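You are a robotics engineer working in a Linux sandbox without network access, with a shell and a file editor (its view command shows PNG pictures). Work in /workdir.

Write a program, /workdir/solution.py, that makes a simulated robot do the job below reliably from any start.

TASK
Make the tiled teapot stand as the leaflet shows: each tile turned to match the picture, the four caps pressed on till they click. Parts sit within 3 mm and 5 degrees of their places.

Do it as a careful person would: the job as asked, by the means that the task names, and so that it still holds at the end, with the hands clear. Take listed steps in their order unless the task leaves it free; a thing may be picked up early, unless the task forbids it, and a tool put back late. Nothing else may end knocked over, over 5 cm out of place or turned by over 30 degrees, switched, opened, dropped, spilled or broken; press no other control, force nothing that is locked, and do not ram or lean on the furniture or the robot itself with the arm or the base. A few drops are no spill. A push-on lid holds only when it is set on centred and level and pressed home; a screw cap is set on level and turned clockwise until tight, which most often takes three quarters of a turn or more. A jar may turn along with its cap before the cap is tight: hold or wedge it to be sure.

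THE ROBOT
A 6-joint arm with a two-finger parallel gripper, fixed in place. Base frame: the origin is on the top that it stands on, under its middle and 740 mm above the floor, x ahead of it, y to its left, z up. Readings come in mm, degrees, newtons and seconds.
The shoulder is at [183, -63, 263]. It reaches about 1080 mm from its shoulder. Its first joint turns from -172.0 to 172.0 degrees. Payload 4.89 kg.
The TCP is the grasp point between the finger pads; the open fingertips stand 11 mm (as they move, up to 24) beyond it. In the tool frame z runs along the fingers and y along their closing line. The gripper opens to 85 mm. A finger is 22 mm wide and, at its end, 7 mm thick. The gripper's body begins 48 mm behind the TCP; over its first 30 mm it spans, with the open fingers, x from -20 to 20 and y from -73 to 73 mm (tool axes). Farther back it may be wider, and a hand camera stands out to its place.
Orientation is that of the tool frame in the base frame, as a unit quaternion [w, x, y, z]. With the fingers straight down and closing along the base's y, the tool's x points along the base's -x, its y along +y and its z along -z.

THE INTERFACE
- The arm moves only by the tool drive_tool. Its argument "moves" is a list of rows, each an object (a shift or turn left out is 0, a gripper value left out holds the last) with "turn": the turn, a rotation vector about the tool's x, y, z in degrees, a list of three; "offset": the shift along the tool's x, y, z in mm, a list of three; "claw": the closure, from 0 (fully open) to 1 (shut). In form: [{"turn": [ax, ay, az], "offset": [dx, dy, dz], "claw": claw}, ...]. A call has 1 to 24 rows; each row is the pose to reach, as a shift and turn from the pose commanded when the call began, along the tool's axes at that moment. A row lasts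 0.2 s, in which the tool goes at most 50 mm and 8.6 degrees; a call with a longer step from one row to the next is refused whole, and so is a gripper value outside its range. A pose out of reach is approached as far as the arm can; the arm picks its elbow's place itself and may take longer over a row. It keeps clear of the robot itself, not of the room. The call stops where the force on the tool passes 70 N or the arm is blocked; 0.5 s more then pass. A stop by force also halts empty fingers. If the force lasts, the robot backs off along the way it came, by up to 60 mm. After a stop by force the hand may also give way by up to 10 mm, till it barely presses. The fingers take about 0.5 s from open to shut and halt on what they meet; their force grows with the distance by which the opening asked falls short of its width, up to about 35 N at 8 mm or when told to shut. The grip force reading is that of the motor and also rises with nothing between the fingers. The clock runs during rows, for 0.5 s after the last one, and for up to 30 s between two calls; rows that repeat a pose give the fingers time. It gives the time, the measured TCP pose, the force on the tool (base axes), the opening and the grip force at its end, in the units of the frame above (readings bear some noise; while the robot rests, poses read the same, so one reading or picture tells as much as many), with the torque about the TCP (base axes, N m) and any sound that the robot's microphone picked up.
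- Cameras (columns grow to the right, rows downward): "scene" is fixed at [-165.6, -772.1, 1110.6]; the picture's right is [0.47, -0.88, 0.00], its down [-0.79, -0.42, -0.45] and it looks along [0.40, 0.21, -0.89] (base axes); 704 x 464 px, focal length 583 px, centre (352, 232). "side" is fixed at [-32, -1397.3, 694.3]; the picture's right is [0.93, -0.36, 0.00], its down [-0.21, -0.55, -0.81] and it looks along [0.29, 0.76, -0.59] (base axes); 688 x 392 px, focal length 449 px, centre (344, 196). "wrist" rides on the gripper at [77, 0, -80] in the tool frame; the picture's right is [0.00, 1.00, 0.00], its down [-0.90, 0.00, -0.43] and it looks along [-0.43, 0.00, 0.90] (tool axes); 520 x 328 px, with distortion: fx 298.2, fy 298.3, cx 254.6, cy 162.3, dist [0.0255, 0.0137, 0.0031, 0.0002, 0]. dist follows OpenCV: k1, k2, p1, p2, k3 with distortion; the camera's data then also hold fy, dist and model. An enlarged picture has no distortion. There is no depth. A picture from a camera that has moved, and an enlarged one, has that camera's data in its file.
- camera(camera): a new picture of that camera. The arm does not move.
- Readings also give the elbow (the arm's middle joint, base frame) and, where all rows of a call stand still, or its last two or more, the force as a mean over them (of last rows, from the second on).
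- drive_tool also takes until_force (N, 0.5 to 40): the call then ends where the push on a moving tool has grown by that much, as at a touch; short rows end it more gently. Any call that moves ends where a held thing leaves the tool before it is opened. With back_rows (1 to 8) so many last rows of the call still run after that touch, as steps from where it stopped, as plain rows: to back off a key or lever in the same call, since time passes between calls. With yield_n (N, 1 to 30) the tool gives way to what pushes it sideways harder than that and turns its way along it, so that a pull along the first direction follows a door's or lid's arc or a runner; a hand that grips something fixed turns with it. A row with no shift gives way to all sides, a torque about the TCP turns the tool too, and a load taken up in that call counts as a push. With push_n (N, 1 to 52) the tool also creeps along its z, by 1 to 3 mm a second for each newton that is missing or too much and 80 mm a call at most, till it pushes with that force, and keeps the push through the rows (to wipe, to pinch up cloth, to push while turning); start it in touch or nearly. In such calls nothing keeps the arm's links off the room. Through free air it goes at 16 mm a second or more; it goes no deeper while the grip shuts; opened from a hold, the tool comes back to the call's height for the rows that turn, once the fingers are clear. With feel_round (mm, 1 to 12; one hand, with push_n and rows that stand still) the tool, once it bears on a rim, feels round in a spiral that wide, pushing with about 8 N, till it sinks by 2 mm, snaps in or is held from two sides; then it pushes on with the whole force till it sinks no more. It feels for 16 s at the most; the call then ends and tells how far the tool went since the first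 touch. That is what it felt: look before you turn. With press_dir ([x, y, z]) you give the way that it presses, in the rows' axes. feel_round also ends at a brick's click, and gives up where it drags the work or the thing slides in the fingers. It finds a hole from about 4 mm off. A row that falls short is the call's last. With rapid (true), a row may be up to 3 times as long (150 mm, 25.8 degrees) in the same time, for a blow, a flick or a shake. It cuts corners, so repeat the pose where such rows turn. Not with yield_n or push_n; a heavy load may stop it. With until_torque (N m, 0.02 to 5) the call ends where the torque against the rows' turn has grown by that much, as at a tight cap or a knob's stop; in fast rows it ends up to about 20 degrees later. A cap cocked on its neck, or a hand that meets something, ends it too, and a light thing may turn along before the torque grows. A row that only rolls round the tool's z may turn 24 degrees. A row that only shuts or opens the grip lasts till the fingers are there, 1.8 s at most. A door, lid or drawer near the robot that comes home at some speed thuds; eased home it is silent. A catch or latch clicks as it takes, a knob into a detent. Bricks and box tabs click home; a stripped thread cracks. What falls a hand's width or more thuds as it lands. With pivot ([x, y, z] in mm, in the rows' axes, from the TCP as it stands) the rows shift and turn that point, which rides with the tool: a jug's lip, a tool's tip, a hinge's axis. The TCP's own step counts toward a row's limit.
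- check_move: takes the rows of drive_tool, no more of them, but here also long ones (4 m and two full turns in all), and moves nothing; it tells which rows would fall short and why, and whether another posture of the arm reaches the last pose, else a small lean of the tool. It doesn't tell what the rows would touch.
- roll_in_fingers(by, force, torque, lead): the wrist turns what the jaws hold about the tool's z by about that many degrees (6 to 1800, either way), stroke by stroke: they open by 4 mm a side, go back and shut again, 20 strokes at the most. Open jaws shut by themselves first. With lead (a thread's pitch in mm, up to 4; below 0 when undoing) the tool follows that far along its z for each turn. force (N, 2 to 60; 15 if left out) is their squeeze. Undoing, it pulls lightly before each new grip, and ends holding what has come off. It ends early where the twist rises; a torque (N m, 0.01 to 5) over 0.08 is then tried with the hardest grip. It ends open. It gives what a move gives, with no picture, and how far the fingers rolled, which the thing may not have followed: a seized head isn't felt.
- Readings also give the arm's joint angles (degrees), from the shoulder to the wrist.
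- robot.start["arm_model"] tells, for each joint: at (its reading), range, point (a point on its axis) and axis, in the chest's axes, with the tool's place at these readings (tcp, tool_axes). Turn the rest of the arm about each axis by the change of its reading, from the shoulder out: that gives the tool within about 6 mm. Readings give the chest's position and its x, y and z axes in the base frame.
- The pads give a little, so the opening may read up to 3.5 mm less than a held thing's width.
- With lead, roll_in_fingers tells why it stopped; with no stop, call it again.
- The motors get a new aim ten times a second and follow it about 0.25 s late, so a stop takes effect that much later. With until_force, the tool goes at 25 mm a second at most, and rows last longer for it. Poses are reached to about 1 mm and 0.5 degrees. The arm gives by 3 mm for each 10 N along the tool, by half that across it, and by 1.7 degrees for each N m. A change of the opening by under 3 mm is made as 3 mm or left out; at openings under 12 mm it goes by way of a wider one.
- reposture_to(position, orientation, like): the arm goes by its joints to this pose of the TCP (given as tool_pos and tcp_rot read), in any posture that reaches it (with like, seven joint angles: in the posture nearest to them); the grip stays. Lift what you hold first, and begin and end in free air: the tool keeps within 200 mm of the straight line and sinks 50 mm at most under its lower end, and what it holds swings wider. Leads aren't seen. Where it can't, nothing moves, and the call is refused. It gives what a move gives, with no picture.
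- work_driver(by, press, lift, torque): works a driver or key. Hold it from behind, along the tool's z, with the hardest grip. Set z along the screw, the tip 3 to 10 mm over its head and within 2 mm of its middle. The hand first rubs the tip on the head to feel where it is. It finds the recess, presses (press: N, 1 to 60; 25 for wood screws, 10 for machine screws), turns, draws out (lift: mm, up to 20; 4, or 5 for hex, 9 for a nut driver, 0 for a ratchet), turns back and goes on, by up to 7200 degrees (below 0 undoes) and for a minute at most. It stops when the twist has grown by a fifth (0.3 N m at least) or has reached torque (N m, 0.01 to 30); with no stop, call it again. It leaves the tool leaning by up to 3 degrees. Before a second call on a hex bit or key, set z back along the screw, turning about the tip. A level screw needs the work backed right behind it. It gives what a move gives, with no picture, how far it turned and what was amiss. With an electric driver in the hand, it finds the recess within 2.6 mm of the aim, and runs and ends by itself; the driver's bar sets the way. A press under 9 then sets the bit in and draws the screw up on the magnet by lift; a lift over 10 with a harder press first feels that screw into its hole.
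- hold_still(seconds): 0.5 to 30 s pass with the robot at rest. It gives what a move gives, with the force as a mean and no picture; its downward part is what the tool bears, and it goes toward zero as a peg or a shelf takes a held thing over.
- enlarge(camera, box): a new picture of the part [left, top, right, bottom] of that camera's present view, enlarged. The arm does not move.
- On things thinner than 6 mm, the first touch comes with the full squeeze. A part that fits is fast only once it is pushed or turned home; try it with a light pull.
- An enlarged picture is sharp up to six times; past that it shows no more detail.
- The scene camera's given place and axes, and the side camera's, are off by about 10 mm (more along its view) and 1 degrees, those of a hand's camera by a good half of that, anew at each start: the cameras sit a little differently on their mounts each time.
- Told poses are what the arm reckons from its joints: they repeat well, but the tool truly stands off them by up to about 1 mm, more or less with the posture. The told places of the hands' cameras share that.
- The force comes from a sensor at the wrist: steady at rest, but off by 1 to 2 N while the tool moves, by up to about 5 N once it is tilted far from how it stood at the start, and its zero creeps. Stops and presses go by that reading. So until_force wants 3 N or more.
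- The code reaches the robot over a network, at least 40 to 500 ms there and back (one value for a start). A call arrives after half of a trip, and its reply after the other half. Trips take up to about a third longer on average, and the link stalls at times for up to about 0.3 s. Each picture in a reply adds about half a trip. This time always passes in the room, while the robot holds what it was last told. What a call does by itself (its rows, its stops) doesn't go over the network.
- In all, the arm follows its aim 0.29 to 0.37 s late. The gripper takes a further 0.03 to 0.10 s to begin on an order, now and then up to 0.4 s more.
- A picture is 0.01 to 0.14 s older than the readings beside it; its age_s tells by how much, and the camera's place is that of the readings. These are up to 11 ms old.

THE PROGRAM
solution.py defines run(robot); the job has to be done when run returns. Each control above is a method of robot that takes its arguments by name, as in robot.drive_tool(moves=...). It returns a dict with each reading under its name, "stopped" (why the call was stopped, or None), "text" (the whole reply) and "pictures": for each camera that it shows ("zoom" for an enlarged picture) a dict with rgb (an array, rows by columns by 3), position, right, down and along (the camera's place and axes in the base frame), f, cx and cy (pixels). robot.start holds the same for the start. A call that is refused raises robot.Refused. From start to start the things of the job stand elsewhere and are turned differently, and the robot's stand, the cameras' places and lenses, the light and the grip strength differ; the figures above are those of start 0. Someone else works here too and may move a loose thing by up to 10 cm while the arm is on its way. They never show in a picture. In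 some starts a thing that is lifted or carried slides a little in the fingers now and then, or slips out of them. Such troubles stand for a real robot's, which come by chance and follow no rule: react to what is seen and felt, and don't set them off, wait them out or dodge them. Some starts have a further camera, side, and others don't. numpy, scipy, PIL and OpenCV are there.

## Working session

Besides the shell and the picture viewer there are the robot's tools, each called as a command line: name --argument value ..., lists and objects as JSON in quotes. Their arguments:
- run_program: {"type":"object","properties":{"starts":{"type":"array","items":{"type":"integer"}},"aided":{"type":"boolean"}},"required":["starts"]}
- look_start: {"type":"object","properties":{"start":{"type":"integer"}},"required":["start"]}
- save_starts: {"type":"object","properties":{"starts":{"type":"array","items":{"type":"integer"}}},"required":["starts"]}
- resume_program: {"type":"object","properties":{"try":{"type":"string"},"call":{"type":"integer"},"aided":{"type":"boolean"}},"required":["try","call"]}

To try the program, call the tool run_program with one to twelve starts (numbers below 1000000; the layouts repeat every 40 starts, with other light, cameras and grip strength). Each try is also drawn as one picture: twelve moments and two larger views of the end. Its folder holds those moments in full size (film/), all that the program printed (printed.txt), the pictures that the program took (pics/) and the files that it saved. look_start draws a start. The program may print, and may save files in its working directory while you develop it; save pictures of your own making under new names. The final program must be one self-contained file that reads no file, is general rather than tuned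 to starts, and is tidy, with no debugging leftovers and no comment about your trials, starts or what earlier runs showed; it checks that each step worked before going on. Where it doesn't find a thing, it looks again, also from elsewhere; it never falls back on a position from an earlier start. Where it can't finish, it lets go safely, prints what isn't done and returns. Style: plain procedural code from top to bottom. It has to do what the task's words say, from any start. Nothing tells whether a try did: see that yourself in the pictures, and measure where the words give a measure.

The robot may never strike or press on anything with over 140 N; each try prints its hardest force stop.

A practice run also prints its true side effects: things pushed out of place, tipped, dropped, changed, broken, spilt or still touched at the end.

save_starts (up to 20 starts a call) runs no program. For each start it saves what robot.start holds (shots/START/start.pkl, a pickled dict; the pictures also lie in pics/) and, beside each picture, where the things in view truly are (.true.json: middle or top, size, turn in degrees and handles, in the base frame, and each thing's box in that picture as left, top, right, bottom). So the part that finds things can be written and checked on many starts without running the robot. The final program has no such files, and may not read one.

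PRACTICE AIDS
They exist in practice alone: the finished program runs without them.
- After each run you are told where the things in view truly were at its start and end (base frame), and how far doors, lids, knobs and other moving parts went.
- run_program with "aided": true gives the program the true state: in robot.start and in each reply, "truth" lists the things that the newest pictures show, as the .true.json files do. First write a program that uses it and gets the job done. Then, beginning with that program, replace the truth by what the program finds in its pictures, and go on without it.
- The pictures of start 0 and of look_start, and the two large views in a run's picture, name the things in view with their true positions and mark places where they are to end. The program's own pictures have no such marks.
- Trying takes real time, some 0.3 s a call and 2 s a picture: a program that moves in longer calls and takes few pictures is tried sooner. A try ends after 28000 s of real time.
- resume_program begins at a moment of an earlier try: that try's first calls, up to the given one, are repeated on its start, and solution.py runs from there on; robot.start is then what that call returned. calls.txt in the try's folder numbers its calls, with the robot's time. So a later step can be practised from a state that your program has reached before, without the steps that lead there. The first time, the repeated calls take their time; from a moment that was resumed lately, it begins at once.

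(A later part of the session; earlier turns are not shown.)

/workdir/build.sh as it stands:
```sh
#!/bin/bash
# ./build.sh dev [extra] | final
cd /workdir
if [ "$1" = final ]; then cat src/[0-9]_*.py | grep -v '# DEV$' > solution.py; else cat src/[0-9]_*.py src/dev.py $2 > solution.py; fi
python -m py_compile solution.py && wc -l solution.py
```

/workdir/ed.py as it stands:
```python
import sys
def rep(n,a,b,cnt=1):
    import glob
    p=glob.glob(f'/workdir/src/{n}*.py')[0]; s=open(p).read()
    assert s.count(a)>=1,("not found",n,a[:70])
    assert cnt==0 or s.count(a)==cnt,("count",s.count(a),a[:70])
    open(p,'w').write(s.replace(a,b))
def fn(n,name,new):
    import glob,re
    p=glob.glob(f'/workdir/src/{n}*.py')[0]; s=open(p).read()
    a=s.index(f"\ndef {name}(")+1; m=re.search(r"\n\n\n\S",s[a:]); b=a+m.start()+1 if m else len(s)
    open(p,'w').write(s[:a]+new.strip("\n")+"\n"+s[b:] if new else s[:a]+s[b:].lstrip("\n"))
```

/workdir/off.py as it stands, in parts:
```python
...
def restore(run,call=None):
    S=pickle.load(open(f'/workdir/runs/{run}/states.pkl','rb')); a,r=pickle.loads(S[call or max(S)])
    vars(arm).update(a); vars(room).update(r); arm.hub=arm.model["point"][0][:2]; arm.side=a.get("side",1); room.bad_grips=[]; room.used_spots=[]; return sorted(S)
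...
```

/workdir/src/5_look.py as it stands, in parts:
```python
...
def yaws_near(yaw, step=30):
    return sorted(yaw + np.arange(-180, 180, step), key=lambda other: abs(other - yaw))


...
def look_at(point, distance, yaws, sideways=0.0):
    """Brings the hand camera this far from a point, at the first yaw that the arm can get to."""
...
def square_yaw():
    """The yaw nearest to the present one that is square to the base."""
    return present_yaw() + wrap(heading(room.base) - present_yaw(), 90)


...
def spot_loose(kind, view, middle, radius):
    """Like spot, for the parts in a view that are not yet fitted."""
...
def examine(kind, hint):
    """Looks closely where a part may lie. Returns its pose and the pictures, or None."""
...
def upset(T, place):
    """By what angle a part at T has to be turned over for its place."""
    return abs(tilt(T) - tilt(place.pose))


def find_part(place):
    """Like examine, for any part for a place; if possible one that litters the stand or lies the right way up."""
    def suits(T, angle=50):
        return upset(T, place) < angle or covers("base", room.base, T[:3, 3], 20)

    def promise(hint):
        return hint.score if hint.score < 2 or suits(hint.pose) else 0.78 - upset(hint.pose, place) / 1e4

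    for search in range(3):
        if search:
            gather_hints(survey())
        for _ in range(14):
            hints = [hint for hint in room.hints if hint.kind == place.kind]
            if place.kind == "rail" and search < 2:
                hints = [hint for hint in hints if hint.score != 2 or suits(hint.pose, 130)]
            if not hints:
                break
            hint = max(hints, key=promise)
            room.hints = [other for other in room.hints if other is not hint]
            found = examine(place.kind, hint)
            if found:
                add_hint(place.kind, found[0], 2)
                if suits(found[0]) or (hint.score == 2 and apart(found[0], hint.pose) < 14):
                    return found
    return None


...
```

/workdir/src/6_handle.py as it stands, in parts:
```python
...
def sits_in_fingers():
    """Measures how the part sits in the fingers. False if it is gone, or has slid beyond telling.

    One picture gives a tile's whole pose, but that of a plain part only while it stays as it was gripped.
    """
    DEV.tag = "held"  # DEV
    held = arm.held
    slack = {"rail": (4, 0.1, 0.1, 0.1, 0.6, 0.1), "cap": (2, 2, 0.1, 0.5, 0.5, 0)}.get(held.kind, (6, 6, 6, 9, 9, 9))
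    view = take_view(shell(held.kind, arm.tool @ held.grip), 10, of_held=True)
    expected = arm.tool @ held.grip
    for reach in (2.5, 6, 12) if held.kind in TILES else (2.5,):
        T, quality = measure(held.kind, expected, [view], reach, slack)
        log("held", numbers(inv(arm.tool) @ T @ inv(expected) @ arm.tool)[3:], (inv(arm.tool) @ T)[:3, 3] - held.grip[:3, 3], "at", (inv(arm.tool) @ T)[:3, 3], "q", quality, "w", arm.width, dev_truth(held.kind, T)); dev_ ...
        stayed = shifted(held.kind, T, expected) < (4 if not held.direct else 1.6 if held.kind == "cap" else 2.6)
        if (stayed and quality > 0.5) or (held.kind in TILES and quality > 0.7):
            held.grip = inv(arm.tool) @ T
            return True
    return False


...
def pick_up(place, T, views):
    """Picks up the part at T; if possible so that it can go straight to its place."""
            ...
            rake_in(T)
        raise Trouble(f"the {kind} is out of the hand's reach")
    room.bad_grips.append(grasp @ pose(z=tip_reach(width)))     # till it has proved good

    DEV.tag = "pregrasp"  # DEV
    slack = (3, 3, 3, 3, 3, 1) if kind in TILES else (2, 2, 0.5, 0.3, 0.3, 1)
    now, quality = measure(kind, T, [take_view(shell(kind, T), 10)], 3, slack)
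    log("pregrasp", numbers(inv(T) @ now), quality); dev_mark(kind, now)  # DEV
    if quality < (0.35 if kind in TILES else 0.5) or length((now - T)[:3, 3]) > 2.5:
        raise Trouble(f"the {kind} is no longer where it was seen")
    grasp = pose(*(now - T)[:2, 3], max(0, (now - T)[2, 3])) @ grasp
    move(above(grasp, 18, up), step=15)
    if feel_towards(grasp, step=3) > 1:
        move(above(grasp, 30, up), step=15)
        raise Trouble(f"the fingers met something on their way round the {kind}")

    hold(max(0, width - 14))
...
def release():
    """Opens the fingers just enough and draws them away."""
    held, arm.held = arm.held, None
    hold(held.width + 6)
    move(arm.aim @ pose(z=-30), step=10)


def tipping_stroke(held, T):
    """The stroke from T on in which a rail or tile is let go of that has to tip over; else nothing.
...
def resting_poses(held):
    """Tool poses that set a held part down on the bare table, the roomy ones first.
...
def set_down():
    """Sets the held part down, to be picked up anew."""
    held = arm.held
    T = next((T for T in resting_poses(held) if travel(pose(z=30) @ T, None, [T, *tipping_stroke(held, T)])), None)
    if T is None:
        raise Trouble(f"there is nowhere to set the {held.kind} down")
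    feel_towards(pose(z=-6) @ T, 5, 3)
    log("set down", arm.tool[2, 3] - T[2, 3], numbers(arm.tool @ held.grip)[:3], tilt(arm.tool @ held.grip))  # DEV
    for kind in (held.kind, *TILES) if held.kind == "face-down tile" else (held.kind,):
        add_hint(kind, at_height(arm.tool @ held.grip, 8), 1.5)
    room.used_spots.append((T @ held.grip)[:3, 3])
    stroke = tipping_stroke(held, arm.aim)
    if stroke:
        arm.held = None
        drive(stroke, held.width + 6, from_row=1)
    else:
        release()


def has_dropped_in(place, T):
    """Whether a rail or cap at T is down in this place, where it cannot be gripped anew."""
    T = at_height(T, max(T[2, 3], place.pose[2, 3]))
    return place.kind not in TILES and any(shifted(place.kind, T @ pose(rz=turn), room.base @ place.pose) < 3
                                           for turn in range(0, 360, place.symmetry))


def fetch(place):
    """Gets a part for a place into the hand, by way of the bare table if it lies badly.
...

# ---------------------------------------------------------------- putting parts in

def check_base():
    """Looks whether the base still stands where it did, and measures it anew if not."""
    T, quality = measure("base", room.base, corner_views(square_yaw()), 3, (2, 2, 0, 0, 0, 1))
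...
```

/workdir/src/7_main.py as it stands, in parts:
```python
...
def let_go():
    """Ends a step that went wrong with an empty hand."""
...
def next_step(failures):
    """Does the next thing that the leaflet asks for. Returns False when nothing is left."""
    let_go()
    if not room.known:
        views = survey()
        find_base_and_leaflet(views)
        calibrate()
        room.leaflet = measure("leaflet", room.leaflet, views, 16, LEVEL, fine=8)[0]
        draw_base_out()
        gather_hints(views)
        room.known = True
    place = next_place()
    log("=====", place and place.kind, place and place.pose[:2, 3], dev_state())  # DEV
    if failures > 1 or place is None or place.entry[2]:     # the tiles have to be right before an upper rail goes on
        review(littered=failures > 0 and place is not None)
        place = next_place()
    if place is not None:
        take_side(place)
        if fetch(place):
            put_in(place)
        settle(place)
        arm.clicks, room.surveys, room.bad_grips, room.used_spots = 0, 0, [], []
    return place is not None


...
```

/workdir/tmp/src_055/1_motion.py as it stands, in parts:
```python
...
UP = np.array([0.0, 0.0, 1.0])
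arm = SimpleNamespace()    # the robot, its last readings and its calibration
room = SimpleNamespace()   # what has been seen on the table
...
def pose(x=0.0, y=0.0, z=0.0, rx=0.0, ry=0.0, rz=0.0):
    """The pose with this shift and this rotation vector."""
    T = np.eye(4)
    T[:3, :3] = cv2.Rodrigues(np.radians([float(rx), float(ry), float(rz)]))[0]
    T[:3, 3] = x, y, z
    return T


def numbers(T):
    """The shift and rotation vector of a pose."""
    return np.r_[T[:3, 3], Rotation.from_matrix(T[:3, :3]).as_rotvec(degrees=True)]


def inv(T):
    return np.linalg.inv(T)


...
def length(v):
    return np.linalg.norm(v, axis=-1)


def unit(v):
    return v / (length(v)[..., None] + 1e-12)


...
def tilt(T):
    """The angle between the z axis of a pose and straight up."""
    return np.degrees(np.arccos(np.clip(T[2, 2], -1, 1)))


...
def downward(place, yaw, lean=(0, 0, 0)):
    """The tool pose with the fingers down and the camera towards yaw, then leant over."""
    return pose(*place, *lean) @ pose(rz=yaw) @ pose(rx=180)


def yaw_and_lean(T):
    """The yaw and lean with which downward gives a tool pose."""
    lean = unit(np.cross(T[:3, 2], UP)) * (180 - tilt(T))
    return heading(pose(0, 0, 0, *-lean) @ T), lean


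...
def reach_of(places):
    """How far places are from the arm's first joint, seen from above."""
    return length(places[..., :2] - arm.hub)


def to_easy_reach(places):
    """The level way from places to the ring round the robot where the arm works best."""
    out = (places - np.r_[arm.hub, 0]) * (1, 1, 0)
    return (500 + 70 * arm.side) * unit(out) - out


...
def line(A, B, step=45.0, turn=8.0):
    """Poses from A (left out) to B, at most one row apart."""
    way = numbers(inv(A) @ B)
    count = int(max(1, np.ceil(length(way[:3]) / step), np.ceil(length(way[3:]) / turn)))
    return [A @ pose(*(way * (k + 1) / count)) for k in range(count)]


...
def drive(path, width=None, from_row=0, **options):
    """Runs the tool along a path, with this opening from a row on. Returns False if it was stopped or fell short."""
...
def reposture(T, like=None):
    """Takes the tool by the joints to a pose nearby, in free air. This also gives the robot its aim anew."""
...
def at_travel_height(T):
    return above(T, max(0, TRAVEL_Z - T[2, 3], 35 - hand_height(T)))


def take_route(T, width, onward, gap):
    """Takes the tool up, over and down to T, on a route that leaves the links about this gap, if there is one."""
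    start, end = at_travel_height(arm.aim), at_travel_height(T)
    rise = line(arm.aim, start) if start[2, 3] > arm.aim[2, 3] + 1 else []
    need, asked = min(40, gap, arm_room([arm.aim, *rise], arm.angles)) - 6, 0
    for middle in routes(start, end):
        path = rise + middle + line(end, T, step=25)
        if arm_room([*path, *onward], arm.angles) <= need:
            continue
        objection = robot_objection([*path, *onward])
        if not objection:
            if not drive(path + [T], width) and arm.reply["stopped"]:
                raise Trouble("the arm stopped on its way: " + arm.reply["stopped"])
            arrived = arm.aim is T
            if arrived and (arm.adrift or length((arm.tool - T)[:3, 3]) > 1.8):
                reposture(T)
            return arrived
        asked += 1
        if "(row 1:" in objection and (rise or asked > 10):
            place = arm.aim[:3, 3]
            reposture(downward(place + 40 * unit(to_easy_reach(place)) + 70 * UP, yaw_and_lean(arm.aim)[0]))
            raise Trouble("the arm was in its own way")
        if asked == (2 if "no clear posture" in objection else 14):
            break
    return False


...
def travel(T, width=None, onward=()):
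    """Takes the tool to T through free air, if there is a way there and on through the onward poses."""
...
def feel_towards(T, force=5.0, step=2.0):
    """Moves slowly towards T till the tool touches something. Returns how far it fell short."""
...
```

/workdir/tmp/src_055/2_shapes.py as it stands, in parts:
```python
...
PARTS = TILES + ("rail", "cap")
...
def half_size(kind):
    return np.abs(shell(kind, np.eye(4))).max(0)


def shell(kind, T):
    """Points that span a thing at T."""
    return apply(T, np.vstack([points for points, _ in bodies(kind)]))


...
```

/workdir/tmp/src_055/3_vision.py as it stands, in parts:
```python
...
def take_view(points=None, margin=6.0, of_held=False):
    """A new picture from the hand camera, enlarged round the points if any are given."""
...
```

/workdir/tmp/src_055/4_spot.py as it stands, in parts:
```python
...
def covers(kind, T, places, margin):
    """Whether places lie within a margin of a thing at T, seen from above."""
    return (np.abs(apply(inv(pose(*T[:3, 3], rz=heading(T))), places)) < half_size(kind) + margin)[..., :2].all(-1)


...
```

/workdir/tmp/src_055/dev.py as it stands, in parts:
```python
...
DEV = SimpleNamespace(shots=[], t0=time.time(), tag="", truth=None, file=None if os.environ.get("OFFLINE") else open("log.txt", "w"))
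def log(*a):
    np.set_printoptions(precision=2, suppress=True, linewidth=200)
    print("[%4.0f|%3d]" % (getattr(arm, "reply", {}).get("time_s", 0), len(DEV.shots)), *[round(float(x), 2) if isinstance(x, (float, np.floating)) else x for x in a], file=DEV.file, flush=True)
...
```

```bash
cd /workdir && grep -B12 -A3 "passed its limit" runs/057_start222/log.txt | tail -9 | cut -c1-220; grep -h -B3 "in its own way" runs/0[45]*/log.txt | cut -c1-170 | tail -40; python - <<'E'
from off import *
restore('057_start222',180); print(numbers(arm.tool),yaw_and_lean(arm.tool),arm.angles,arm.hub,arm.side,reach_of(arm.tool[:3,3]))
E
```

```text
[ 232| 40] held [0.01 0.21 0.17] [ 0.83  0.04 -0.02] at [-7.79  0.04 25.68] q 0.78 w 18.0 
[ 240| 42] free spot [ 368.06 -359.74    0.  ] 0.12 -0.22 0.11
[ 251| 42] set down -2.15 [ 368.25 -360.28   11.33] 130.33
[ 252| 42] check: [ 406.41 -200.    150.  ] (row 1: the arm would meet the robot's body; short by 28.0 mm and 0.0 degrees; another pos
[ 252| 42] anchor [ 5.02 37.46 70.1  50.06 -0.03  0.23]
[ 254| 42]    !! stopped: the force on the tool passed its limit at 71 N (the readings are from after the stop); the commanded pose is now the measured one
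[ 254| 42] TROUBLE the arm was in its own way
[ 254| 42] ===== rail [  0. -82.] call 180
[ 257| 42] anchor [  6.23  22.29 110.2   32.44   6.65   1.33]
[  30|  5] check: [-333.48   39.94  330.  ] (row 2: the arm would meet the robot's body; short by 15.0 mm and 9.0 degrees; another pos
[  30|  5] check: [-333.48   39.94  330.  ] (row 1: the arm would meet the robot's body; short by 4.0 mm and 0.0 degrees; another post
[  30|  5] anchor [-16.14  36.32  70.11  -9.53  -2.25   0.22]
[  38|  5] TROUBLE the arm was in its own way
--
[  38|  5] check: [-446.47  171.31  330.  ] (row 7: the arm would meet the robot's body; short by 7.0 mm and 9.0 degrees; another post
[  38|  5] check: [-446.47  171.31  330.  ] (row 1: the arm would meet the robot's body; short by 12.0 mm and 1.0 degrees; another pos
[  38|  5] anchor [-16.75  36.15  69.5   -0.2   -0.1    0.3 ]
[  60|  5] TROUBLE the arm was in its own way
--
[2000|267] check: [-291.38   28.    314.16] (row 1: the arm would meet the robot's body; short by 36.0 mm and 3.0 degrees; another pos
[2000|267] check: [-291.38   28.    314.16] (row 1: the arm would meet the robot's body; short by 36.0 mm and 0.0 degrees; another pos
[2000|267] anchor [24.16 31.88 70.    1.18 16.06  0.  ]
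[2005|267] TROUBLE the arm was in its own way
--
[  22|  6] check: [-222.21   91.41  330.  ] (row 1: the arm would meet the robot's body; short by 25.0 mm and 1.0 degrees; another pos
[  22|  6] check: [-222.21   91.41  330.  ] (row 1: the arm would meet the robot's body; short by 19.0 mm and 0.0 degrees; another pos
[  22|  6] anchor [-26.43  29.82  70.6   -8.49  -5.3    0.27]
[  25|  6] TROUBLE the arm was in its own way
--
[ 176| 40] check: [289.62 -16.48  96.03] (row 1: the arm would meet the robot's body; short by 21.0 mm and 1.0 degrees; another pos
[ 176| 40] check: [289.62 -16.48  96.03] (row 1: the arm would meet the robot's body; short by 21.0 mm and 1.0 degrees; another pos
[ 176| 40] anchor [ 29.53 -26.67  69.86   0.13  -0.09  -0.14]
[ 179| 40] TROUBLE the arm was in its own way
--
[   0|  0] check: [   9.87 -751.23  330.  ] (row 1: the arm would meet the robot's body; short by 7.0 mm and 7.0 degrees; another post
[   0|  0] check: [   9.87 -751.23  330.  ] (row 1: the arm would meet the robot's body; short by 37.0 mm and 0.0 degrees; another pos
[   0|  0] anchor [  6.03 -39.54  70.     0.    -0.    -0.  ]
[   5|  0] TROUBLE the arm was in its own way
--
[ 252| 42] check: [ 406.41 -200.    150.  ] (row 1: the arm would meet the robot's body; short by 28.0 mm and 0.0 degrees; another pos
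[ 252| 42] anchor [ 5.02 37.46 70.1  50.06 -0.03  0.23]
[ 254| 42]    !! stopped: the force on the tool passed its limit at 71 N (the readings are from after the stop); the commanded pose is now the measured one
[ 254| 42] TROUBLE the arm was in its own way
[ 305.8  -290.2    18.6   -43.4   153.42  -50.13] (np.float64(-148.40814202185214), array([-29.89, -22.03,   0.  ])) [-82.2  25.2   0.  140.9  19.8 -73.2  71.3] [60.  0.] -1 380.3073493899375
```

```bash
cd /workdir && python - <<'E'
from ed import *
rep(1,'''            place = arm.aim[:3, 3]
            reposture(downward(place + 40 * unit(to_easy_reach(place)) + 70 * UP, yaw_and_lean(arm.aim)[0]))
            raise''','''            unfold()
            raise''')
rep(1,'''def take_route(T, width, onward, gap):''','''def unfold():
    """Takes the tool up and outward from where the arm is in its own way: straight as far as that goes."""
    place = arm.aim[:3, 3]
    T = downward(place + 40 * unit(to_easy_reach(place)) + 70 * UP, yaw_and_lean(arm.aim)[0])
    drive(line(arm.aim, T, step=15))
    reposture(T)


def take_route(T, width, onward, gap):''')
rep(5,'''    def suits(T, angle=50):
        return upset(T, place) < angle or covers("base", room.base, T[:3, 3], 20)
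''','''    def suits(T, angle=50):
        return upset(T, place) < angle or litters_stand(place.kind, T)
''')
rep(5,'''def find_part(place):''','''def litters_stand(kind, T):
    """Whether a loose part at T lies on the stand, wholly or in part."""
    return covers("base", room.base, T[:3, 3], 20) or covers("base", room.base, shell(kind, T), 3).any()


def find_litter(kind):
    """Like examine, for each loose part of a kind that is seen on the stand."""
    DEV.tag = "litter"  # DEV
    if look_at(room.middle, 330, yaws_near(square_yaw())):
        for score, T in spot_loose(kind, take_view(), room.middle, 230):
            if litters_stand(kind, T) and score > 0.6:
                found = examine(kind, SimpleNamespace(pose=T, score=0))
                if found and litters_stand(kind, found[0]):
                    yield found


def find_part(place):''')
rep(6,'''    T = next((T for T in resting_poses(held) if travel(pose(z=30) @ T, None, [T, *tipping_stroke(held, T)])), None)
    if T is None:
        raise''','''    for T in resting_poses(held):
        onward = [T, *tipping_stroke(held, T)]
        if travel(pose(z=30) @ T, None, [*onward, at_travel_height(onward[-1])]):
            break
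    else:
        raise''')
rep(6,'''        if (stayed and quality > 0.5) or''','''        if (stayed and quality > (0.5 if held.direct else 0.35)) or''')
rep(6,'''length((now - T)[:3, 3]) > 2.5:''','''length((now - T)[:3, 3]) > (3.5 if kind == "rail" else 2.5):''')
rep(6,'''

# ---------------------------------------------------------------- putting parts in
''','''

def clear_stand():
    """Moves loose parts that lie on the stand, where they may be in the way, to the bare table."""
    for kind in PARTS:
        places = [place for place in room.places if place.kind == kind and place.seen is None]
        for _ in places:
            found = next((found for found in find_litter(kind)
                          if not any(has_dropped_in(place, found[0]) for place in places)), None)
            if found is None:
                break
            pick_up(places[0], *found)
            set_down()


# ---------------------------------------------------------------- putting parts in
''')
rep(7,'''    if failures > 1 or place is None''','''    if failures % 3 == 2:
        clear_stand()
    if failures > 1 or place is None''')
E
sed -n '/^def next_step/,/^def withdraw/p' src/7_main.py; grep -n "=====" runs/057_start229/log.txt | head -5
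```

```text
def next_step(failures):
    """Does the next thing that the leaflet asks for. Returns False when nothing is left."""
    let_go()
    if not room.known:
        views = survey()
        find_base_and_leaflet(views)
        calibrate()
        room.leaflet = measure("leaflet", room.leaflet, views, 16, LEVEL, fine=8)[0]
        draw_base_out()
        gather_hints(views)
        room.known = True
    place = next_place()
    log("=====", place and place.kind, place and place.pose[:2, 3], dev_state())  # DEV
    if failures % 3 == 2:
        clear_stand()
    if failures > 1 or place is None or place.entry[2]:     # the tiles have to be right before an upper rail goes on
        review(littered=failures > 0 and place is not None)
        place = next_place()
    if place is not None:
        take_side(place)
        if fetch(place):
            put_in(place)
        settle(place)
        arm.clicks, room.surveys, room.bad_grips, room.used_spots = 0, 0, [], []
    return place is not None


def withdraw(start):
75:[ 137| 23] ===== rail [  0. -82.] call 142
93:[ 210| 35] ===== rail [  0. -82.] call 185
116:[ 287| 45] ===== rail [  0. -82.] call 237
141:[ 357| 55] ===== rail [  0. -82.] call 289
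191:[ 590| 65] ===== rail [  0. -82.] call 428
```

```bash
cd /workdir && python - <<'E'
from ed import *
fn(6,'clear_stand','''def clear_stand():
    """Moves loose parts that lie on the stand, where they may be in the way, to the bare table."""
    for kind in (*PARTS, "face-down tile"):
        places = [place for place in (*room.places, room.turned_up) if place.kind == kind and place.seen is None]
        for _ in places:
            found = next((found for found in find_litter(kind)
                          if not any(has_dropped_in(place, found[0]) for place in places)), None)
            if found is None:
                break
            log("LITTER", kind, numbers(inv(room.base) @ found[0]))  # DEV
            pick_up(places[0], *found)
            set_down()
''')
E
cp src/x_exp.py src/x_flip.py
cat > src/x_exp.py <<'E'
DEV.litter = {3: (22, 50, 25), 7: (58, 38, 30), 11: (-45, 10, 20), 13: (62, 80, 0)}
_take_side = take_side
def take_side(place):
    _take_side(place)
    k = [p is place for p in room.places].index(True)
    if k in DEV.litter:
        if fetch(place):
            x, y, yaw = DEV.litter.pop(k)
            for turn in (0, 180, 90, 270):
                T = room.base @ pose(x, y, 29.5 + half_size(place.kind)[2], rz=yaw + turn) @ pose(rx=tilt(place.pose)) @ inv(arm.held.grip)
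                if travel(pose(z=30) @ T, None, [T]):
                    feel_towards(T, 5, 3); release(); log("EXP littered", k); break
            let_go()
E
./build.sh dev src/x_exp.py
```

```text
2001 solution.py
```

run_program --starts '[269,262,270,274]' --aided false

```text
start 269: the program ran to its end; ended at 4893 s after 3640 calls; force stops 0; side effects: none; picture: runs/058_start269/film.png
truly, at the start (base frame, mm): slate base middle [332.0, 70.0, 18.0], turned -38.0 degrees; flower tile middle [197.0, 236.0, 16.0], turned -102.0 degrees; border tile middle [0.0, 317.0, 16.0], turned 41.0 degrees; corner tile middle [190.0, 378.0, 16.0], turned -49.0 degrees; border tile middle [64.0, 406.0, 16.0], turned -46.0 degrees; corner tile middle [60.0, 254.0, 16.0], turned 45.0 degrees; border tile middle [241.0, 331.0, 16.0], turned 124.0 degrees; corner tile middle [106.0, 319.0, 16.0], turned -71.0 degrees; border tile middle [133.0, 495.0, 16.0], turned 102.0 degrees; corner tile middle [147.0, 175.0, 16.0], turned 121.0 degrees; frame rail middle [495.0, -127.0, 16.0], turned -45.0 degrees; frame rail middle [578.0, -145.0, 16.0], turned -49.0 degrees; frame rail middle [572.0, -50.0, 16.0], turned -45.0 degrees; frame rail middle [609.0, -13.0, 16.0], turned -45.0 degrees; corner cap middle [281.0, -169.0, 6.0], turned 171.0 degrees; corner cap middle [504.0, -322.0, 6.0], turned 124.0 degrees
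truly, at the end (base frame, mm): slate base middle [332.0, 70.0, 18.0], turned -38.0 degrees; flower tile middle [332.0, 70.0, 21.0], turned -128.0 degrees; border tile middle [294.0, 100.0, 21.0], turned -128.0 degrees; corner tile middle [340.0, 2.0, 21.0], turned 52.0 degrees; border tile middle [370.0, 40.0, 21.0], turned 52.0 degrees; corner tile middle [323.0, 139.0, 21.0], turned -128.0 degrees; border tile middle [302.0, 32.0, 21.0], turned -38.0 degrees; corner tile middle [264.0, 63.0, 21.0], turned -38.0 degrees; border tile middle [368.0, 103.0, 21.0], turned 142.0 degrees; corner tile middle [655.0, -276.0, 7.0], turned -38.0 degrees; frame rail middle [267.0, 121.0, 21.0], turned -128.0 degrees; frame rail middle [397.0, 19.0, 21.0], turned 52.0 degrees; frame rail middle [572.0, -50.0, 16.0], turned -45.0 degrees; frame rail middle [609.0, -13.0, 16.0], turned -45.0 degrees; corner cap middle [281.0, -169.0, 6.0], turned 171.0 degrees; corner cap middle [504.0, -322.0, 6.0], turned 124.0 degrees
A step failed: the border tile is no longer where it was seen.
A step failed: the border tile does not go into its place.
A step failed: the arm stopped on its way: stopped in row 7: the held thing left the tool; the commanded pose is now the measured one.
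A step failed: the fingers met something on their way round the border tile.
A step failed: the corner tile does not go into its place.
A step failed: the arm cannot bring the corner tile to its place like this.
A step failed: the arm stopped on its way: stopped in row 7: the held thing left the tool; the commanded pose is now the measured one.
A step failed: the border tile does not sit in its place.
A step failed: the fingers met something on their way round the corner tile.
A step failed: the arm stopped on its way: stopped in row 17: the held thing left the tool; the commanded pose is now the measured one.
A step failed: the corner tile has slid in the fingers.
A step failed: the corner tile does not go into its place.
A step failed: the arm stopped on its way: stopped in row 8: the held thing left the tool; the commanded pose is now the measured one.
A step failed: the corner tile does not go into its place.
A step failed: the arm did not get there: stopped in row 3: the held thing left the tool; the commanded pose is now the measured one.
A step failed: the corner tile does not go into its place.
A step failed: the arm stopped on its way: stopped in row 19: the held thing left the tool; the commanded pose is now the measured one.
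A step failed: the corner tile does not go into its place.
A step failed: the arm stopped on its way: stopped in row 11: the held thing left the tool; the commanded pose is now the measured one.
A step failed: the arm stopped on its way: stopped in row 5: the held thing left the tool; the commanded pose is now the measured one.
A step failed: the corner tile does not go into its place.
A step failed: the arm stopped on its way: stopped in row 16: the held thing left the tool; the commanded pose is now the measured one.
A step failed: the corner tile does not go into its place.
A step failed: the corner tile does not go into its place.
Not done: corner tile, rail, rail, cap, cap, cap, cap

start 262: the program ran to its end; ended at 2578 s after 2016 calls; force stops 0; side effects: none; picture: runs/058_start262/film.png
truly, at the start (base frame, mm): slate base middle [335.0, 79.0, 18.0], turned -36.0 degrees; flower tile middle [189.0, 282.0, 16.0], turned -121.0 degrees; border tile middle [-4.0, 315.0, 16.0], turned 43.0 degrees; corner tile middle [222.0, 378.0, 16.0], turned 131.0 degrees; border tile middle [44.0, 369.0, 16.0], turned -165.0 degrees; corner tile middle [56.0, 255.0, 16.0], turned 47.0 degrees; border tile middle [271.0, 316.0, 16.0], turned 56.0 degrees; corner tile middle [90.0, 316.0, 16.0], turned 135.0 degrees; border tile middle [76.0, 470.0, 14.0], turned -111.0 degrees; corner tile middle [133.0, 190.0, 16.0], turned 136.0 degrees; frame rail middle [517.0, -125.0, 16.0], turned -41.0 degrees; frame rail middle [551.0, -86.0, 16.0], turned -41.0 degrees; frame rail middle [588.0, -43.0, 16.0], turned -41.0 degrees; frame rail middle [623.0, -4.0, 16.0], turned -41.0 degrees; corner cap middle [349.0, -122.0, 6.0], turned -167.0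 degrees; corner cap middle [437.0, -241.0, 6.0], turned 55.0 degrees
truly, at the end (base frame, mm): slate base middle [377.0, 225.0, 18.0], turned -20.0 degrees; flower tile middle [377.0, 226.0, 21.0], turned -110.0 degrees; border tile middle [393.0, 271.0, 21.0], turned 160.0 degrees; corner tile middle [438.0, 254.0, 21.0], turned 160.0 degrees; border tile middle [331.0, 242.0, 21.0], turned -110.0 degrees; corner tile middle [406.0, 164.0, 21.0], turned 70.0 degrees; border tile middle [422.0, 209.0, 21.0], turned 70.0 degrees; corner tile middle [315.0, 195.0, 21.0], turned -21.0 degrees; border tile middle [361.0, 180.0, 21.0], turned -20.0 degrees; corner tile middle [347.0, 287.0, 21.0], turned -110.0 degrees; frame rail middle [455.0, 197.0, 21.0], turned 70.0 degrees; frame rail middle [300.0, 253.0, 21.0], turned -110.0 degrees; frame rail middle [368.0, -351.0, 7.0], turned -125.0 degrees; frame rail middle [302.0, 95.0, 16.0], turned -79.0 degrees; corner cap middle [349.0, -122.0, 6.0], turned -167.0 degrees; corner cap middle [437.0, -241.0, 6.0], turned 55.0 degrees
A step failed: the arm did not get there: out of reach.
A step failed: the arm did not get there: out of reach.
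A step failed: the arm was in its own way.
A step failed: the rail is no longer where it was seen.
A step failed: the border tile does not go into its place.
A step failed: the border tile does not go into its place.
A step failed: the cap is no longer where it was seen.
A step failed: the arm did not get there: stopped in row 10: the held thing left the tool; the commanded pose is now the measured one.
A step failed: the arm stopped on its way: stopped in row 1: the held thing left the tool; the commanded pose is now the measured one.
A step failed: the arm stopped on its way: stopped in row 13: the held thing left the tool; the commanded pose is now the measured one.
A step failed: the arm did not get there: stopped in row 8: the held thing left the tool; the commanded pose is now the measured one.
A step failed: the base is no longer where it was seen.
A step failed: the pictures of the base do not agree.
A step failed: the border tile does not sit in its place.
A step failed: the fingertips met something on the stand.
A step failed: the fingers met something on their way round the border tile.
A step failed: the corner tile does not sit in its place.
A step failed: the fingers met something on their way round the border tile.
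A step failed: the fingers met something on their way round the border tile.
A step failed: the fingers met something on their way round the corner tile.
A step failed: the fingers met something on their way round the corner tile.
A step failed: the fingers met something on their way round the corner tile.
A step failed: the fingers met something on their way round the corner tile.
A step failed: the fingers met something on their way round the corner tile.
Not done: corner tile, rail, rail, cap, cap, cap, cap

start 270: the program ran to its end; ended at 1459 s after 1175 calls; force stops 0; side effects: none; picture: runs/058_start270/film.png
truly, at the start (base frame, mm): slate base middle [340.0, -570.0, 18.0], turned -93.0 degrees; flower tile middle [329.0, -366.0, 16.0], turned -16.0 degrees; border tile middle [224.0, -154.0, 16.0], turned -3.0 degrees; corner tile middle [434.0, -220.0, 16.0], turned -50.0 degrees; border tile middle [314.0, -156.0, 16.0], turned -87.0 degrees; corner tile middle [222.0, -240.0, 16.0], turned 1.0 degrees; border tile middle [400.0, -330.0, 16.0], turned 176.0 degrees; corner tile middle [307.0, -280.0, 16.0], turned 108.0 degrees; border tile middle [389.0, -125.0, 16.0], turned 168.0 degrees; corner tile middle [220.0, -326.0, 16.0], turned -179.0 degrees; frame rail middle [264.0, -870.0, 16.0], turned -89.0 degrees; frame rail middle [316.0, -869.0, 16.0], turned -89.0 degrees; frame rail middle [373.0, -867.0, 16.0], turned -89.0 degrees; frame rail middle [425.0, -866.0, 16.0], turned -89.0 degrees; corner cap middle [87.0, -712.0, 6.0], turned 19.0 degrees; corner cap middle [225.0, -923.0, 15.0], turned -76.0 degrees
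truly, at the end (base frame, mm): slate base middle [340.0, -570.0, 18.0], turned -93.0 degrees; flower tile middle [336.0, -570.0, 21.0], turned -6.0 degrees; border tile middle [335.0, -620.0, 21.0], turned -3.0 degrees; corner tile middle [434.0, -220.0, 16.0], turned -50.0 degrees; border tile middle [337.0, -522.0, 21.0], turned 174.0 degrees; corner tile middle [117.0, -606.0, 7.0], turned -100.0 degrees; border tile middle [288.0, -569.0, 21.0], turned -94.0 degrees; corner tile middle [146.0, -513.0, 7.0], turned -156.0 degrees; border tile middle [387.0, -571.0, 21.0], turned 85.0 degrees; corner tile middle [220.0, -326.0, 16.0], turned -179.0 degrees; frame rail middle [336.0, -653.0, 21.0], turned -3.0 degrees; frame rail middle [344.0, -488.0, 21.0], turned 177.0 degrees; frame rail middle [373.0, -867.0, 16.0], turned -89.0 degrees; frame rail middle [425.0, -866.0, 16.0], turned -89.0 degrees; corner cap middle [87.0, -712.0, 6.0], turned 19.0 degrees; corner cap middle [225.0, -923.0, 15.0], turned -76.0 degrees
A step failed: the arm stopped on its way: stopped in row 7: the held thing left the tool; the commanded pose is now the measured one.
A step failed: the border tile is no longer where it was seen.
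A step failed: the arm stopped on its way: stopped in row 6: the held thing left the tool; the commanded pose is now the measured one.
A step failed: the arm cannot bring the corner tile to its place like this.
A step failed: the corner tile does not go into its place.
A step failed: the flower tile does not sit in its place.
A step failed: the fingertips met something on the stand.
A step failed: the border tile does not sit in its place.
A step failed: the fingers met something on their way round the flower tile.
A step failed: the border tile does not sit in its place.
A step failed: the border tile does not sit in its place.
A step failed: the fingers met something on their way round the flower tile.
A step failed: the fingers met something on their way round the flower tile.
A step failed: the fingers met something on their way round the flower tile.
A step failed: the fingers met something on their way round the flower tile.
A step failed: the fingers met something on their way round the flower tile.
A step failed: the fingers met something on their way round the flower tile.
Not done: flower tile, border tile, border tile, border tile, border tile, corner tile, corner tile, corner tile, corner tile, rail, rail, cap, cap, cap, cap

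start 274: the program ran to its end; ended at 1783 s after 1221 calls; force stops 1, the hardest at 70 N; side effects: none; picture: runs/058_start274/film.png
truly, at the start (base frame, mm): slate base middle [390.0, 35.0, 18.0], turned -72.0 degrees; flower tile middle [271.0, 190.0, 16.0], turned -147.0 degrees; border tile middle [58.0, 260.0, 16.0], turned 41.0 degrees; corner tile middle [291.0, 352.0, 15.0], turned -149.0 degrees; border tile middle [100.0, 342.0, 16.0], turned -171.0 degrees; corner tile middle [118.0, 197.0, 16.0], turned 45.0 degrees; border tile middle [307.0, 259.0, 16.0], turned -140.0 degrees; corner tile middle [204.0, 221.0, 16.0], turned 34.0 degrees; border tile middle [168.0, 422.0, 16.0], turned -112.0 degrees; corner tile middle [177.0, 135.0, 16.0], turned -135.0 degrees; frame rail middle [582.0, -154.0, 16.0], turned -77.0 degrees; frame rail middle [745.0, -189.0, 16.0], turned 42.0 degrees; frame rail middle [657.0, -108.0, 16.0], turned -49.0 degrees; frame rail middle [696.0, -74.0, 16.0], turned -49.0 degrees; corner cap middle [468.0, -187.0, 15.0], turned 35.0 degrees; corner cap middle [628.0, -339.0, 6.0], turned -4.0 degrees
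truly, at the end (base frame, mm): slate base middle [390.0, 35.0, 18.0], turned -72.0 degrees; flower tile middle [391.0, 35.0, 21.0], turned -163.0 degrees; border tile middle [404.0, -13.0, 21.0], turned 18.0 degrees; corner tile middle [291.0, 352.0, 15.0], turned -149.0 degrees; border tile middle [370.0, 80.0, 21.0], turned -161.0 degrees; corner tile middle [418.0, 90.0, 28.0], turned -163.0 degrees; border tile middle [437.0, 51.0, 21.0], turned 107.0 degrees; corner tile middle [204.0, 221.0, 16.0], turned 34.0 degrees; border tile middle [345.0, 20.0, 21.0], turned -73.0 degrees; corner tile middle [444.0, -423.0, 7.0], turned -101.0 degrees; frame rail middle [415.0, -43.0, 21.0], turned 18.0 degrees; frame rail middle [364.0, 113.0, 21.0], turned -162.0 degrees; frame rail middle [657.0, -108.0, 16.0], turned -49.0 degrees; frame rail middle [696.0, -74.0, 16.0], turned -49.0 degrees; corner cap middle [468.0, -187.0, 15.0], turned 35.0 degrees; corner cap middle [628.0, -339.0, 6.0], turned -4.0 degrees
A step failed: the arm did not get there: stopped in row 6: the held thing left the tool; the commanded pose is now the measured one.
A step failed: the arm did not get there: stopped in row 3: the force on the tool passed its limit at 70 N (the readings are from after the stop); the commanded pose is now the measured one.
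A step failed: the arm cannot bring the corner tile to its place like this.
A step failed: the arm cannot bring the corner tile to its place like this.
A step failed: the fingers met something on their way round the corner tile.
A step failed: the flower tile does not sit in its place.
A step failed: the border tile does not sit in its place.
A step failed: the fingers met something on their way round the flower tile.
A step failed: the border tile does not sit in its place.
A step failed: the fingertips met something on the stand.
A step failed: the fingers met something on their way round the flower tile.
A step failed: the fingers met something on their way round the flower tile.
A step failed: the fingers met something on their way round the border tile.
A step failed: the fingers met something on their way round the border tile.
A step failed: the border tile does not sit in its place.
A step failed: the fingers met something on their way round the border tile.
Not done: border tile, border tile, corner tile, corner tile, corner tile, corner tile, rail, rail, cap, cap, cap, cap
```

```bash
cd /workdir; ls runs | tail -20; wc -l src/*.py; for r in runs/058_start*; do echo == $r; grep -E "LITTER|EXP littered|TROUBLE" $r/log.txt | cut -c1-220; done
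```

```text
055_start36
055_start37
055_start38
055_start39
056_start31
056_start32
056_start33
056_start37
057_start206
057_start209
057_start211
057_start213
057_start222
057_start229
057_start233
057_start236
058_start262
058_start269
058_start270
058_start274
  462 src/1_motion.py
  140 src/2_shapes.py
  169 src/3_vision.py
   95 src/4_spot.py
  353 src/5_look.py
  599 src/6_handle.py
  119 src/7_main.py
   33 src/collect.py
   51 src/dev.py
   13 src/x_exp.py
   13 src/x_flip.py
    1 src/x_res.py
 2048 total
== runs/058_start262
[  25|  5] TROUBLE the arm did not get there: out of reach
[  29|  5] TROUBLE the arm did not get there: out of reach
[  33|  5] TROUBLE the arm was in its own way
[ 251| 41] TROUBLE the rail is no longer where it was seen
[ 468| 73] EXP littered 3
[ 590| 88] TROUBLE the border tile does not go into its place
[ 688|105] TROUBLE the border tile does not go into its place
[ 715|111] LITTER border tile [13.8  53.6  34.82  0.    0.   33.19]
[ 840|142] LITTER cap [-89.33  82.04  10.31   2.08 111.44   0.75]
[ 850|143] TROUBLE the cap is no longer where it was seen
[1144|186] EXP littered 7
[1164|190] TROUBLE the arm did not get there: stopped in row 10: the held thing left the tool; the commanded pose is now the measured one
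[1196|194] TROUBLE the arm stopped on its way: stopped in row 1: the held thing left the tool; the commanded pose is now the measured one
[1216|198] LITTER corner tile [ 59.09  39.66  29.51 -15.26   4.11  30.82]
[1497|242] TROUBLE the arm stopped on its way: stopped in row 13: the held thing left the tool; the commanded pose is now the measured one
[1753|282] EXP littered 11
[1777|286] TROUBLE the arm did not get there: stopped in row 8: the held thing left the tool; the commanded pose is now the measured one
[1955|304] TROUBLE the base is no longer where it was seen
[2117|331] TROUBLE the pictures of the base do not agree
[2282|365] TROUBLE the border tile does not sit in its place
[2341|376] TROUBLE the fingertips met something on the stand
[2348|380] LITTER border tile [  3.17 -47.26  20.93   0.     0.   -89.9 ]
[2359|381] TROUBLE the fingers met something on their way round the border tile
[2376|386] TROUBLE the corner tile does not sit in its place
[2417|395] TROUBLE the fingers met something on their way round the border tile
[2424|399] LITTER border tile [  0.19 -47.53  20.86  -0.    -0.   -90.08]
[2440|400] TROUBLE the fingers met something on their way round the border tile
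[2468|407] TROUBLE the fingers met something on their way round the corner tile
[2503|415] TROUBLE the fingers met something on their way round the corner tile
[2511|419] LITTER corner tile [-48.77  48.55  20.73   0.     0.    88.31]
[2521|420] TROUBLE the fingers met something on their way round the corner tile
[2546|427] TROUBLE the fingers met something on their way round the corner tile
[2574|434] TROUBLE the fingers met something on their way round the corner tile
== runs/058_start269
[ 358| 60] TROUBLE the border tile is no longer where it was seen
[ 386| 64] EXP littered 3
[ 503| 79] TROUBLE the border tile does not go into its place
[ 547| 85] LITTER border tile [17.38 51.   34.15  0.    0.   28.6 ]
[ 914|149] TROUBLE the arm stopped on its way: stopped in row 7: the held thing left the tool; the commanded pose is now the measured one
[ 930|153] TROUBLE the fingers met something on their way round the border tile
[1201|217] EXP littered 7
[1317|236] TROUBLE the corner tile does not go into its place
[1434|252] TROUBLE the arm cannot bring the corner tile to its place like this
[1461|258] LITTER corner tile [ 51.88  39.34  28.24 -13.11   3.35  29.56]
[1476|259] TROUBLE the arm stopped on its way: stopped in row 7: the held thing left the tool; the commanded pose is now the measured one
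[1493|263] TROUBLE the border tile does not sit in its place
[1588|283] TROUBLE the fingers met something on their way round the corner tile
[1665|293] TROUBLE the arm stopped on its way: stopped in row 17: the held thing left the tool; the commanded pose is now the measured one
[3466|691] TROUBLE the corner tile has slid in the fingers
[3557|706] TROUBLE the corner tile does not go into its place
[3561|706] TROUBLE the arm stopped on its way: stopped in row 8: the held thing left the tool; the commanded pose is now the measured one
[3665|724] TROUBLE the corner tile does not go into its place
[3748|737] TROUBLE the arm did not get there: stopped in row 3: the held thing left the tool; the commanded pose is now the measured one
[3758|741] LITTER corner tile [ 67.37 -47.12  28.02  15.75  18.06 -86.11]
[3976|777] TROUBLE the corner tile does not go into its place
[4031|786] TROUBLE the arm stopped on its way: stopped in row 19: the held thing left the tool; the commanded pose is now the measured one
[4148|808] TROUBLE the corner tile does not go into its place
[4153|808] TROUBLE the arm stopped on its way: stopped in row 11: the held thing left the tool; the commanded pose is now the measured one
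[4194|816] TROUBLE the arm stopped on its way: stopped in row 5: the held thing left the tool; the commanded pose is now the measured one
[4369|844] TROUBLE the corner tile does not go into its place
[4553|885] TROUBLE the arm stopped on its way: stopped in row 16: the held thing left the tool; the commanded pose is now the measured one
[4700|909] TROUBLE the corner tile does not go into its place
[4859|930] TROUBLE the corner tile does not go into its place
== runs/058_start270
[ 311| 59] EXP littered 3
[ 330| 63] TROUBLE the arm stopped on its way: stopped in row 7: the held thing left the tool; the commanded pose is now the measured one
[ 377| 74] TROUBLE the border tile is no longer where it was seen
[ 433| 86] TROUBLE the arm stopped on its way: stopped in row 6: the held thing left the tool; the commanded pose is now the measured one
[ 748|175] EXP littered 7
[ 835|189] TROUBLE the arm cannot bring the corner tile to its place like this
[ 956|206] TROUBLE the corner tile does not go into its place
[ 997|212] LITTER corner tile [ 51.57  26.75  31.   -18.52   7.46  22.59]
[1147|239] TROUBLE the flower tile does not sit in its place
[1166|243] TROUBLE the fingertips met something on the stand
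[1180|247] TROUBLE the border tile does not sit in its place
[1186|251] LITTER flower tile [-3.62 -0.57 20.87  0.    0.   86.94]
[1203|252] TROUBLE the fingers met something on their way round the flower tile
[1256|260] TROUBLE the border tile does not sit in its place
[1306|268] TROUBLE the border tile does not sit in its place
[1313|272] LITTER flower tile [-3.26 -0.38 20.91  0.    0.   87.16]
[1321|273] TROUBLE the fingers met something on their way round the flower tile
[1353|280] TROUBLE the fingers met something on their way round the flower tile
[1380|287] TROUBLE the fingers met something on their way round the flower tile
[1386|291] LITTER flower tile [-3.53 -0.64 20.88  0.    0.   87.13]
[1403|292] TROUBLE the fingers met something on their way round the flower tile
[1429|299] TROUBLE the fingers met something on their way round the flower tile
[1456|306] TROUBLE the fingers met something on their way round the flower tile
== runs/058_start274
[ 584| 86] EXP littered 3
[ 602| 90] TROUBLE the arm did not get there: stopped in row 6: the held thing left the tool; the commanded pose is now the measured one
[ 637| 97] TROUBLE the arm did not get there: stopped in row 3: the force on the tool passed its limit at 70 N (the readings are from after the stop); the commanded pose is now the measured one
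[ 683|103] LITTER border tile [22.01 49.94 34.52  0.    0.   25.22]
[1224|195] EXP littered 7
[1366|218] TROUBLE the arm cannot bring the corner tile to its place like this
[1464|233] TROUBLE the arm cannot bring the corner tile to its place like this
[1492|239] LITTER corner tile [ 56.42  35.24  28.91 -17.     3.98   9.68]
[1501|240] TROUBLE the fingers met something on their way round the corner tile
[1536|248] TROUBLE the flower tile does not sit in its place
[1549|252] TROUBLE the border tile does not sit in its place
[1556|256] LITTER flower tile [-4.2  -0.58 21.32  0.    0.   -2.35]
[1567|257] TROUBLE the fingers met something on their way round the flower tile
[1582|261] TROUBLE the border tile does not sit in its place
[1611|266] TROUBLE the fingertips met something on the stand
[1618|270] LITTER flower tile [-4.4  -0.83 20.84  0.    0.   -2.24]
[1627|271] TROUBLE the fingers met something on their way round the flower tile
[1686|282] TROUBLE the fingers met something on their way round the flower tile
[1711|289] TROUBLE the fingers met something on their way round the border tile
[1718|293] LITTER border tile [-3.97 48.55 20.75  0.    0.   90.09]
[1726|294] TROUBLE the fingers met something on their way round the border tile
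[1740|298] TROUBLE the border tile does not sit in its place
[1776|306] TROUBLE the fingers met something on their way round the border tile
```

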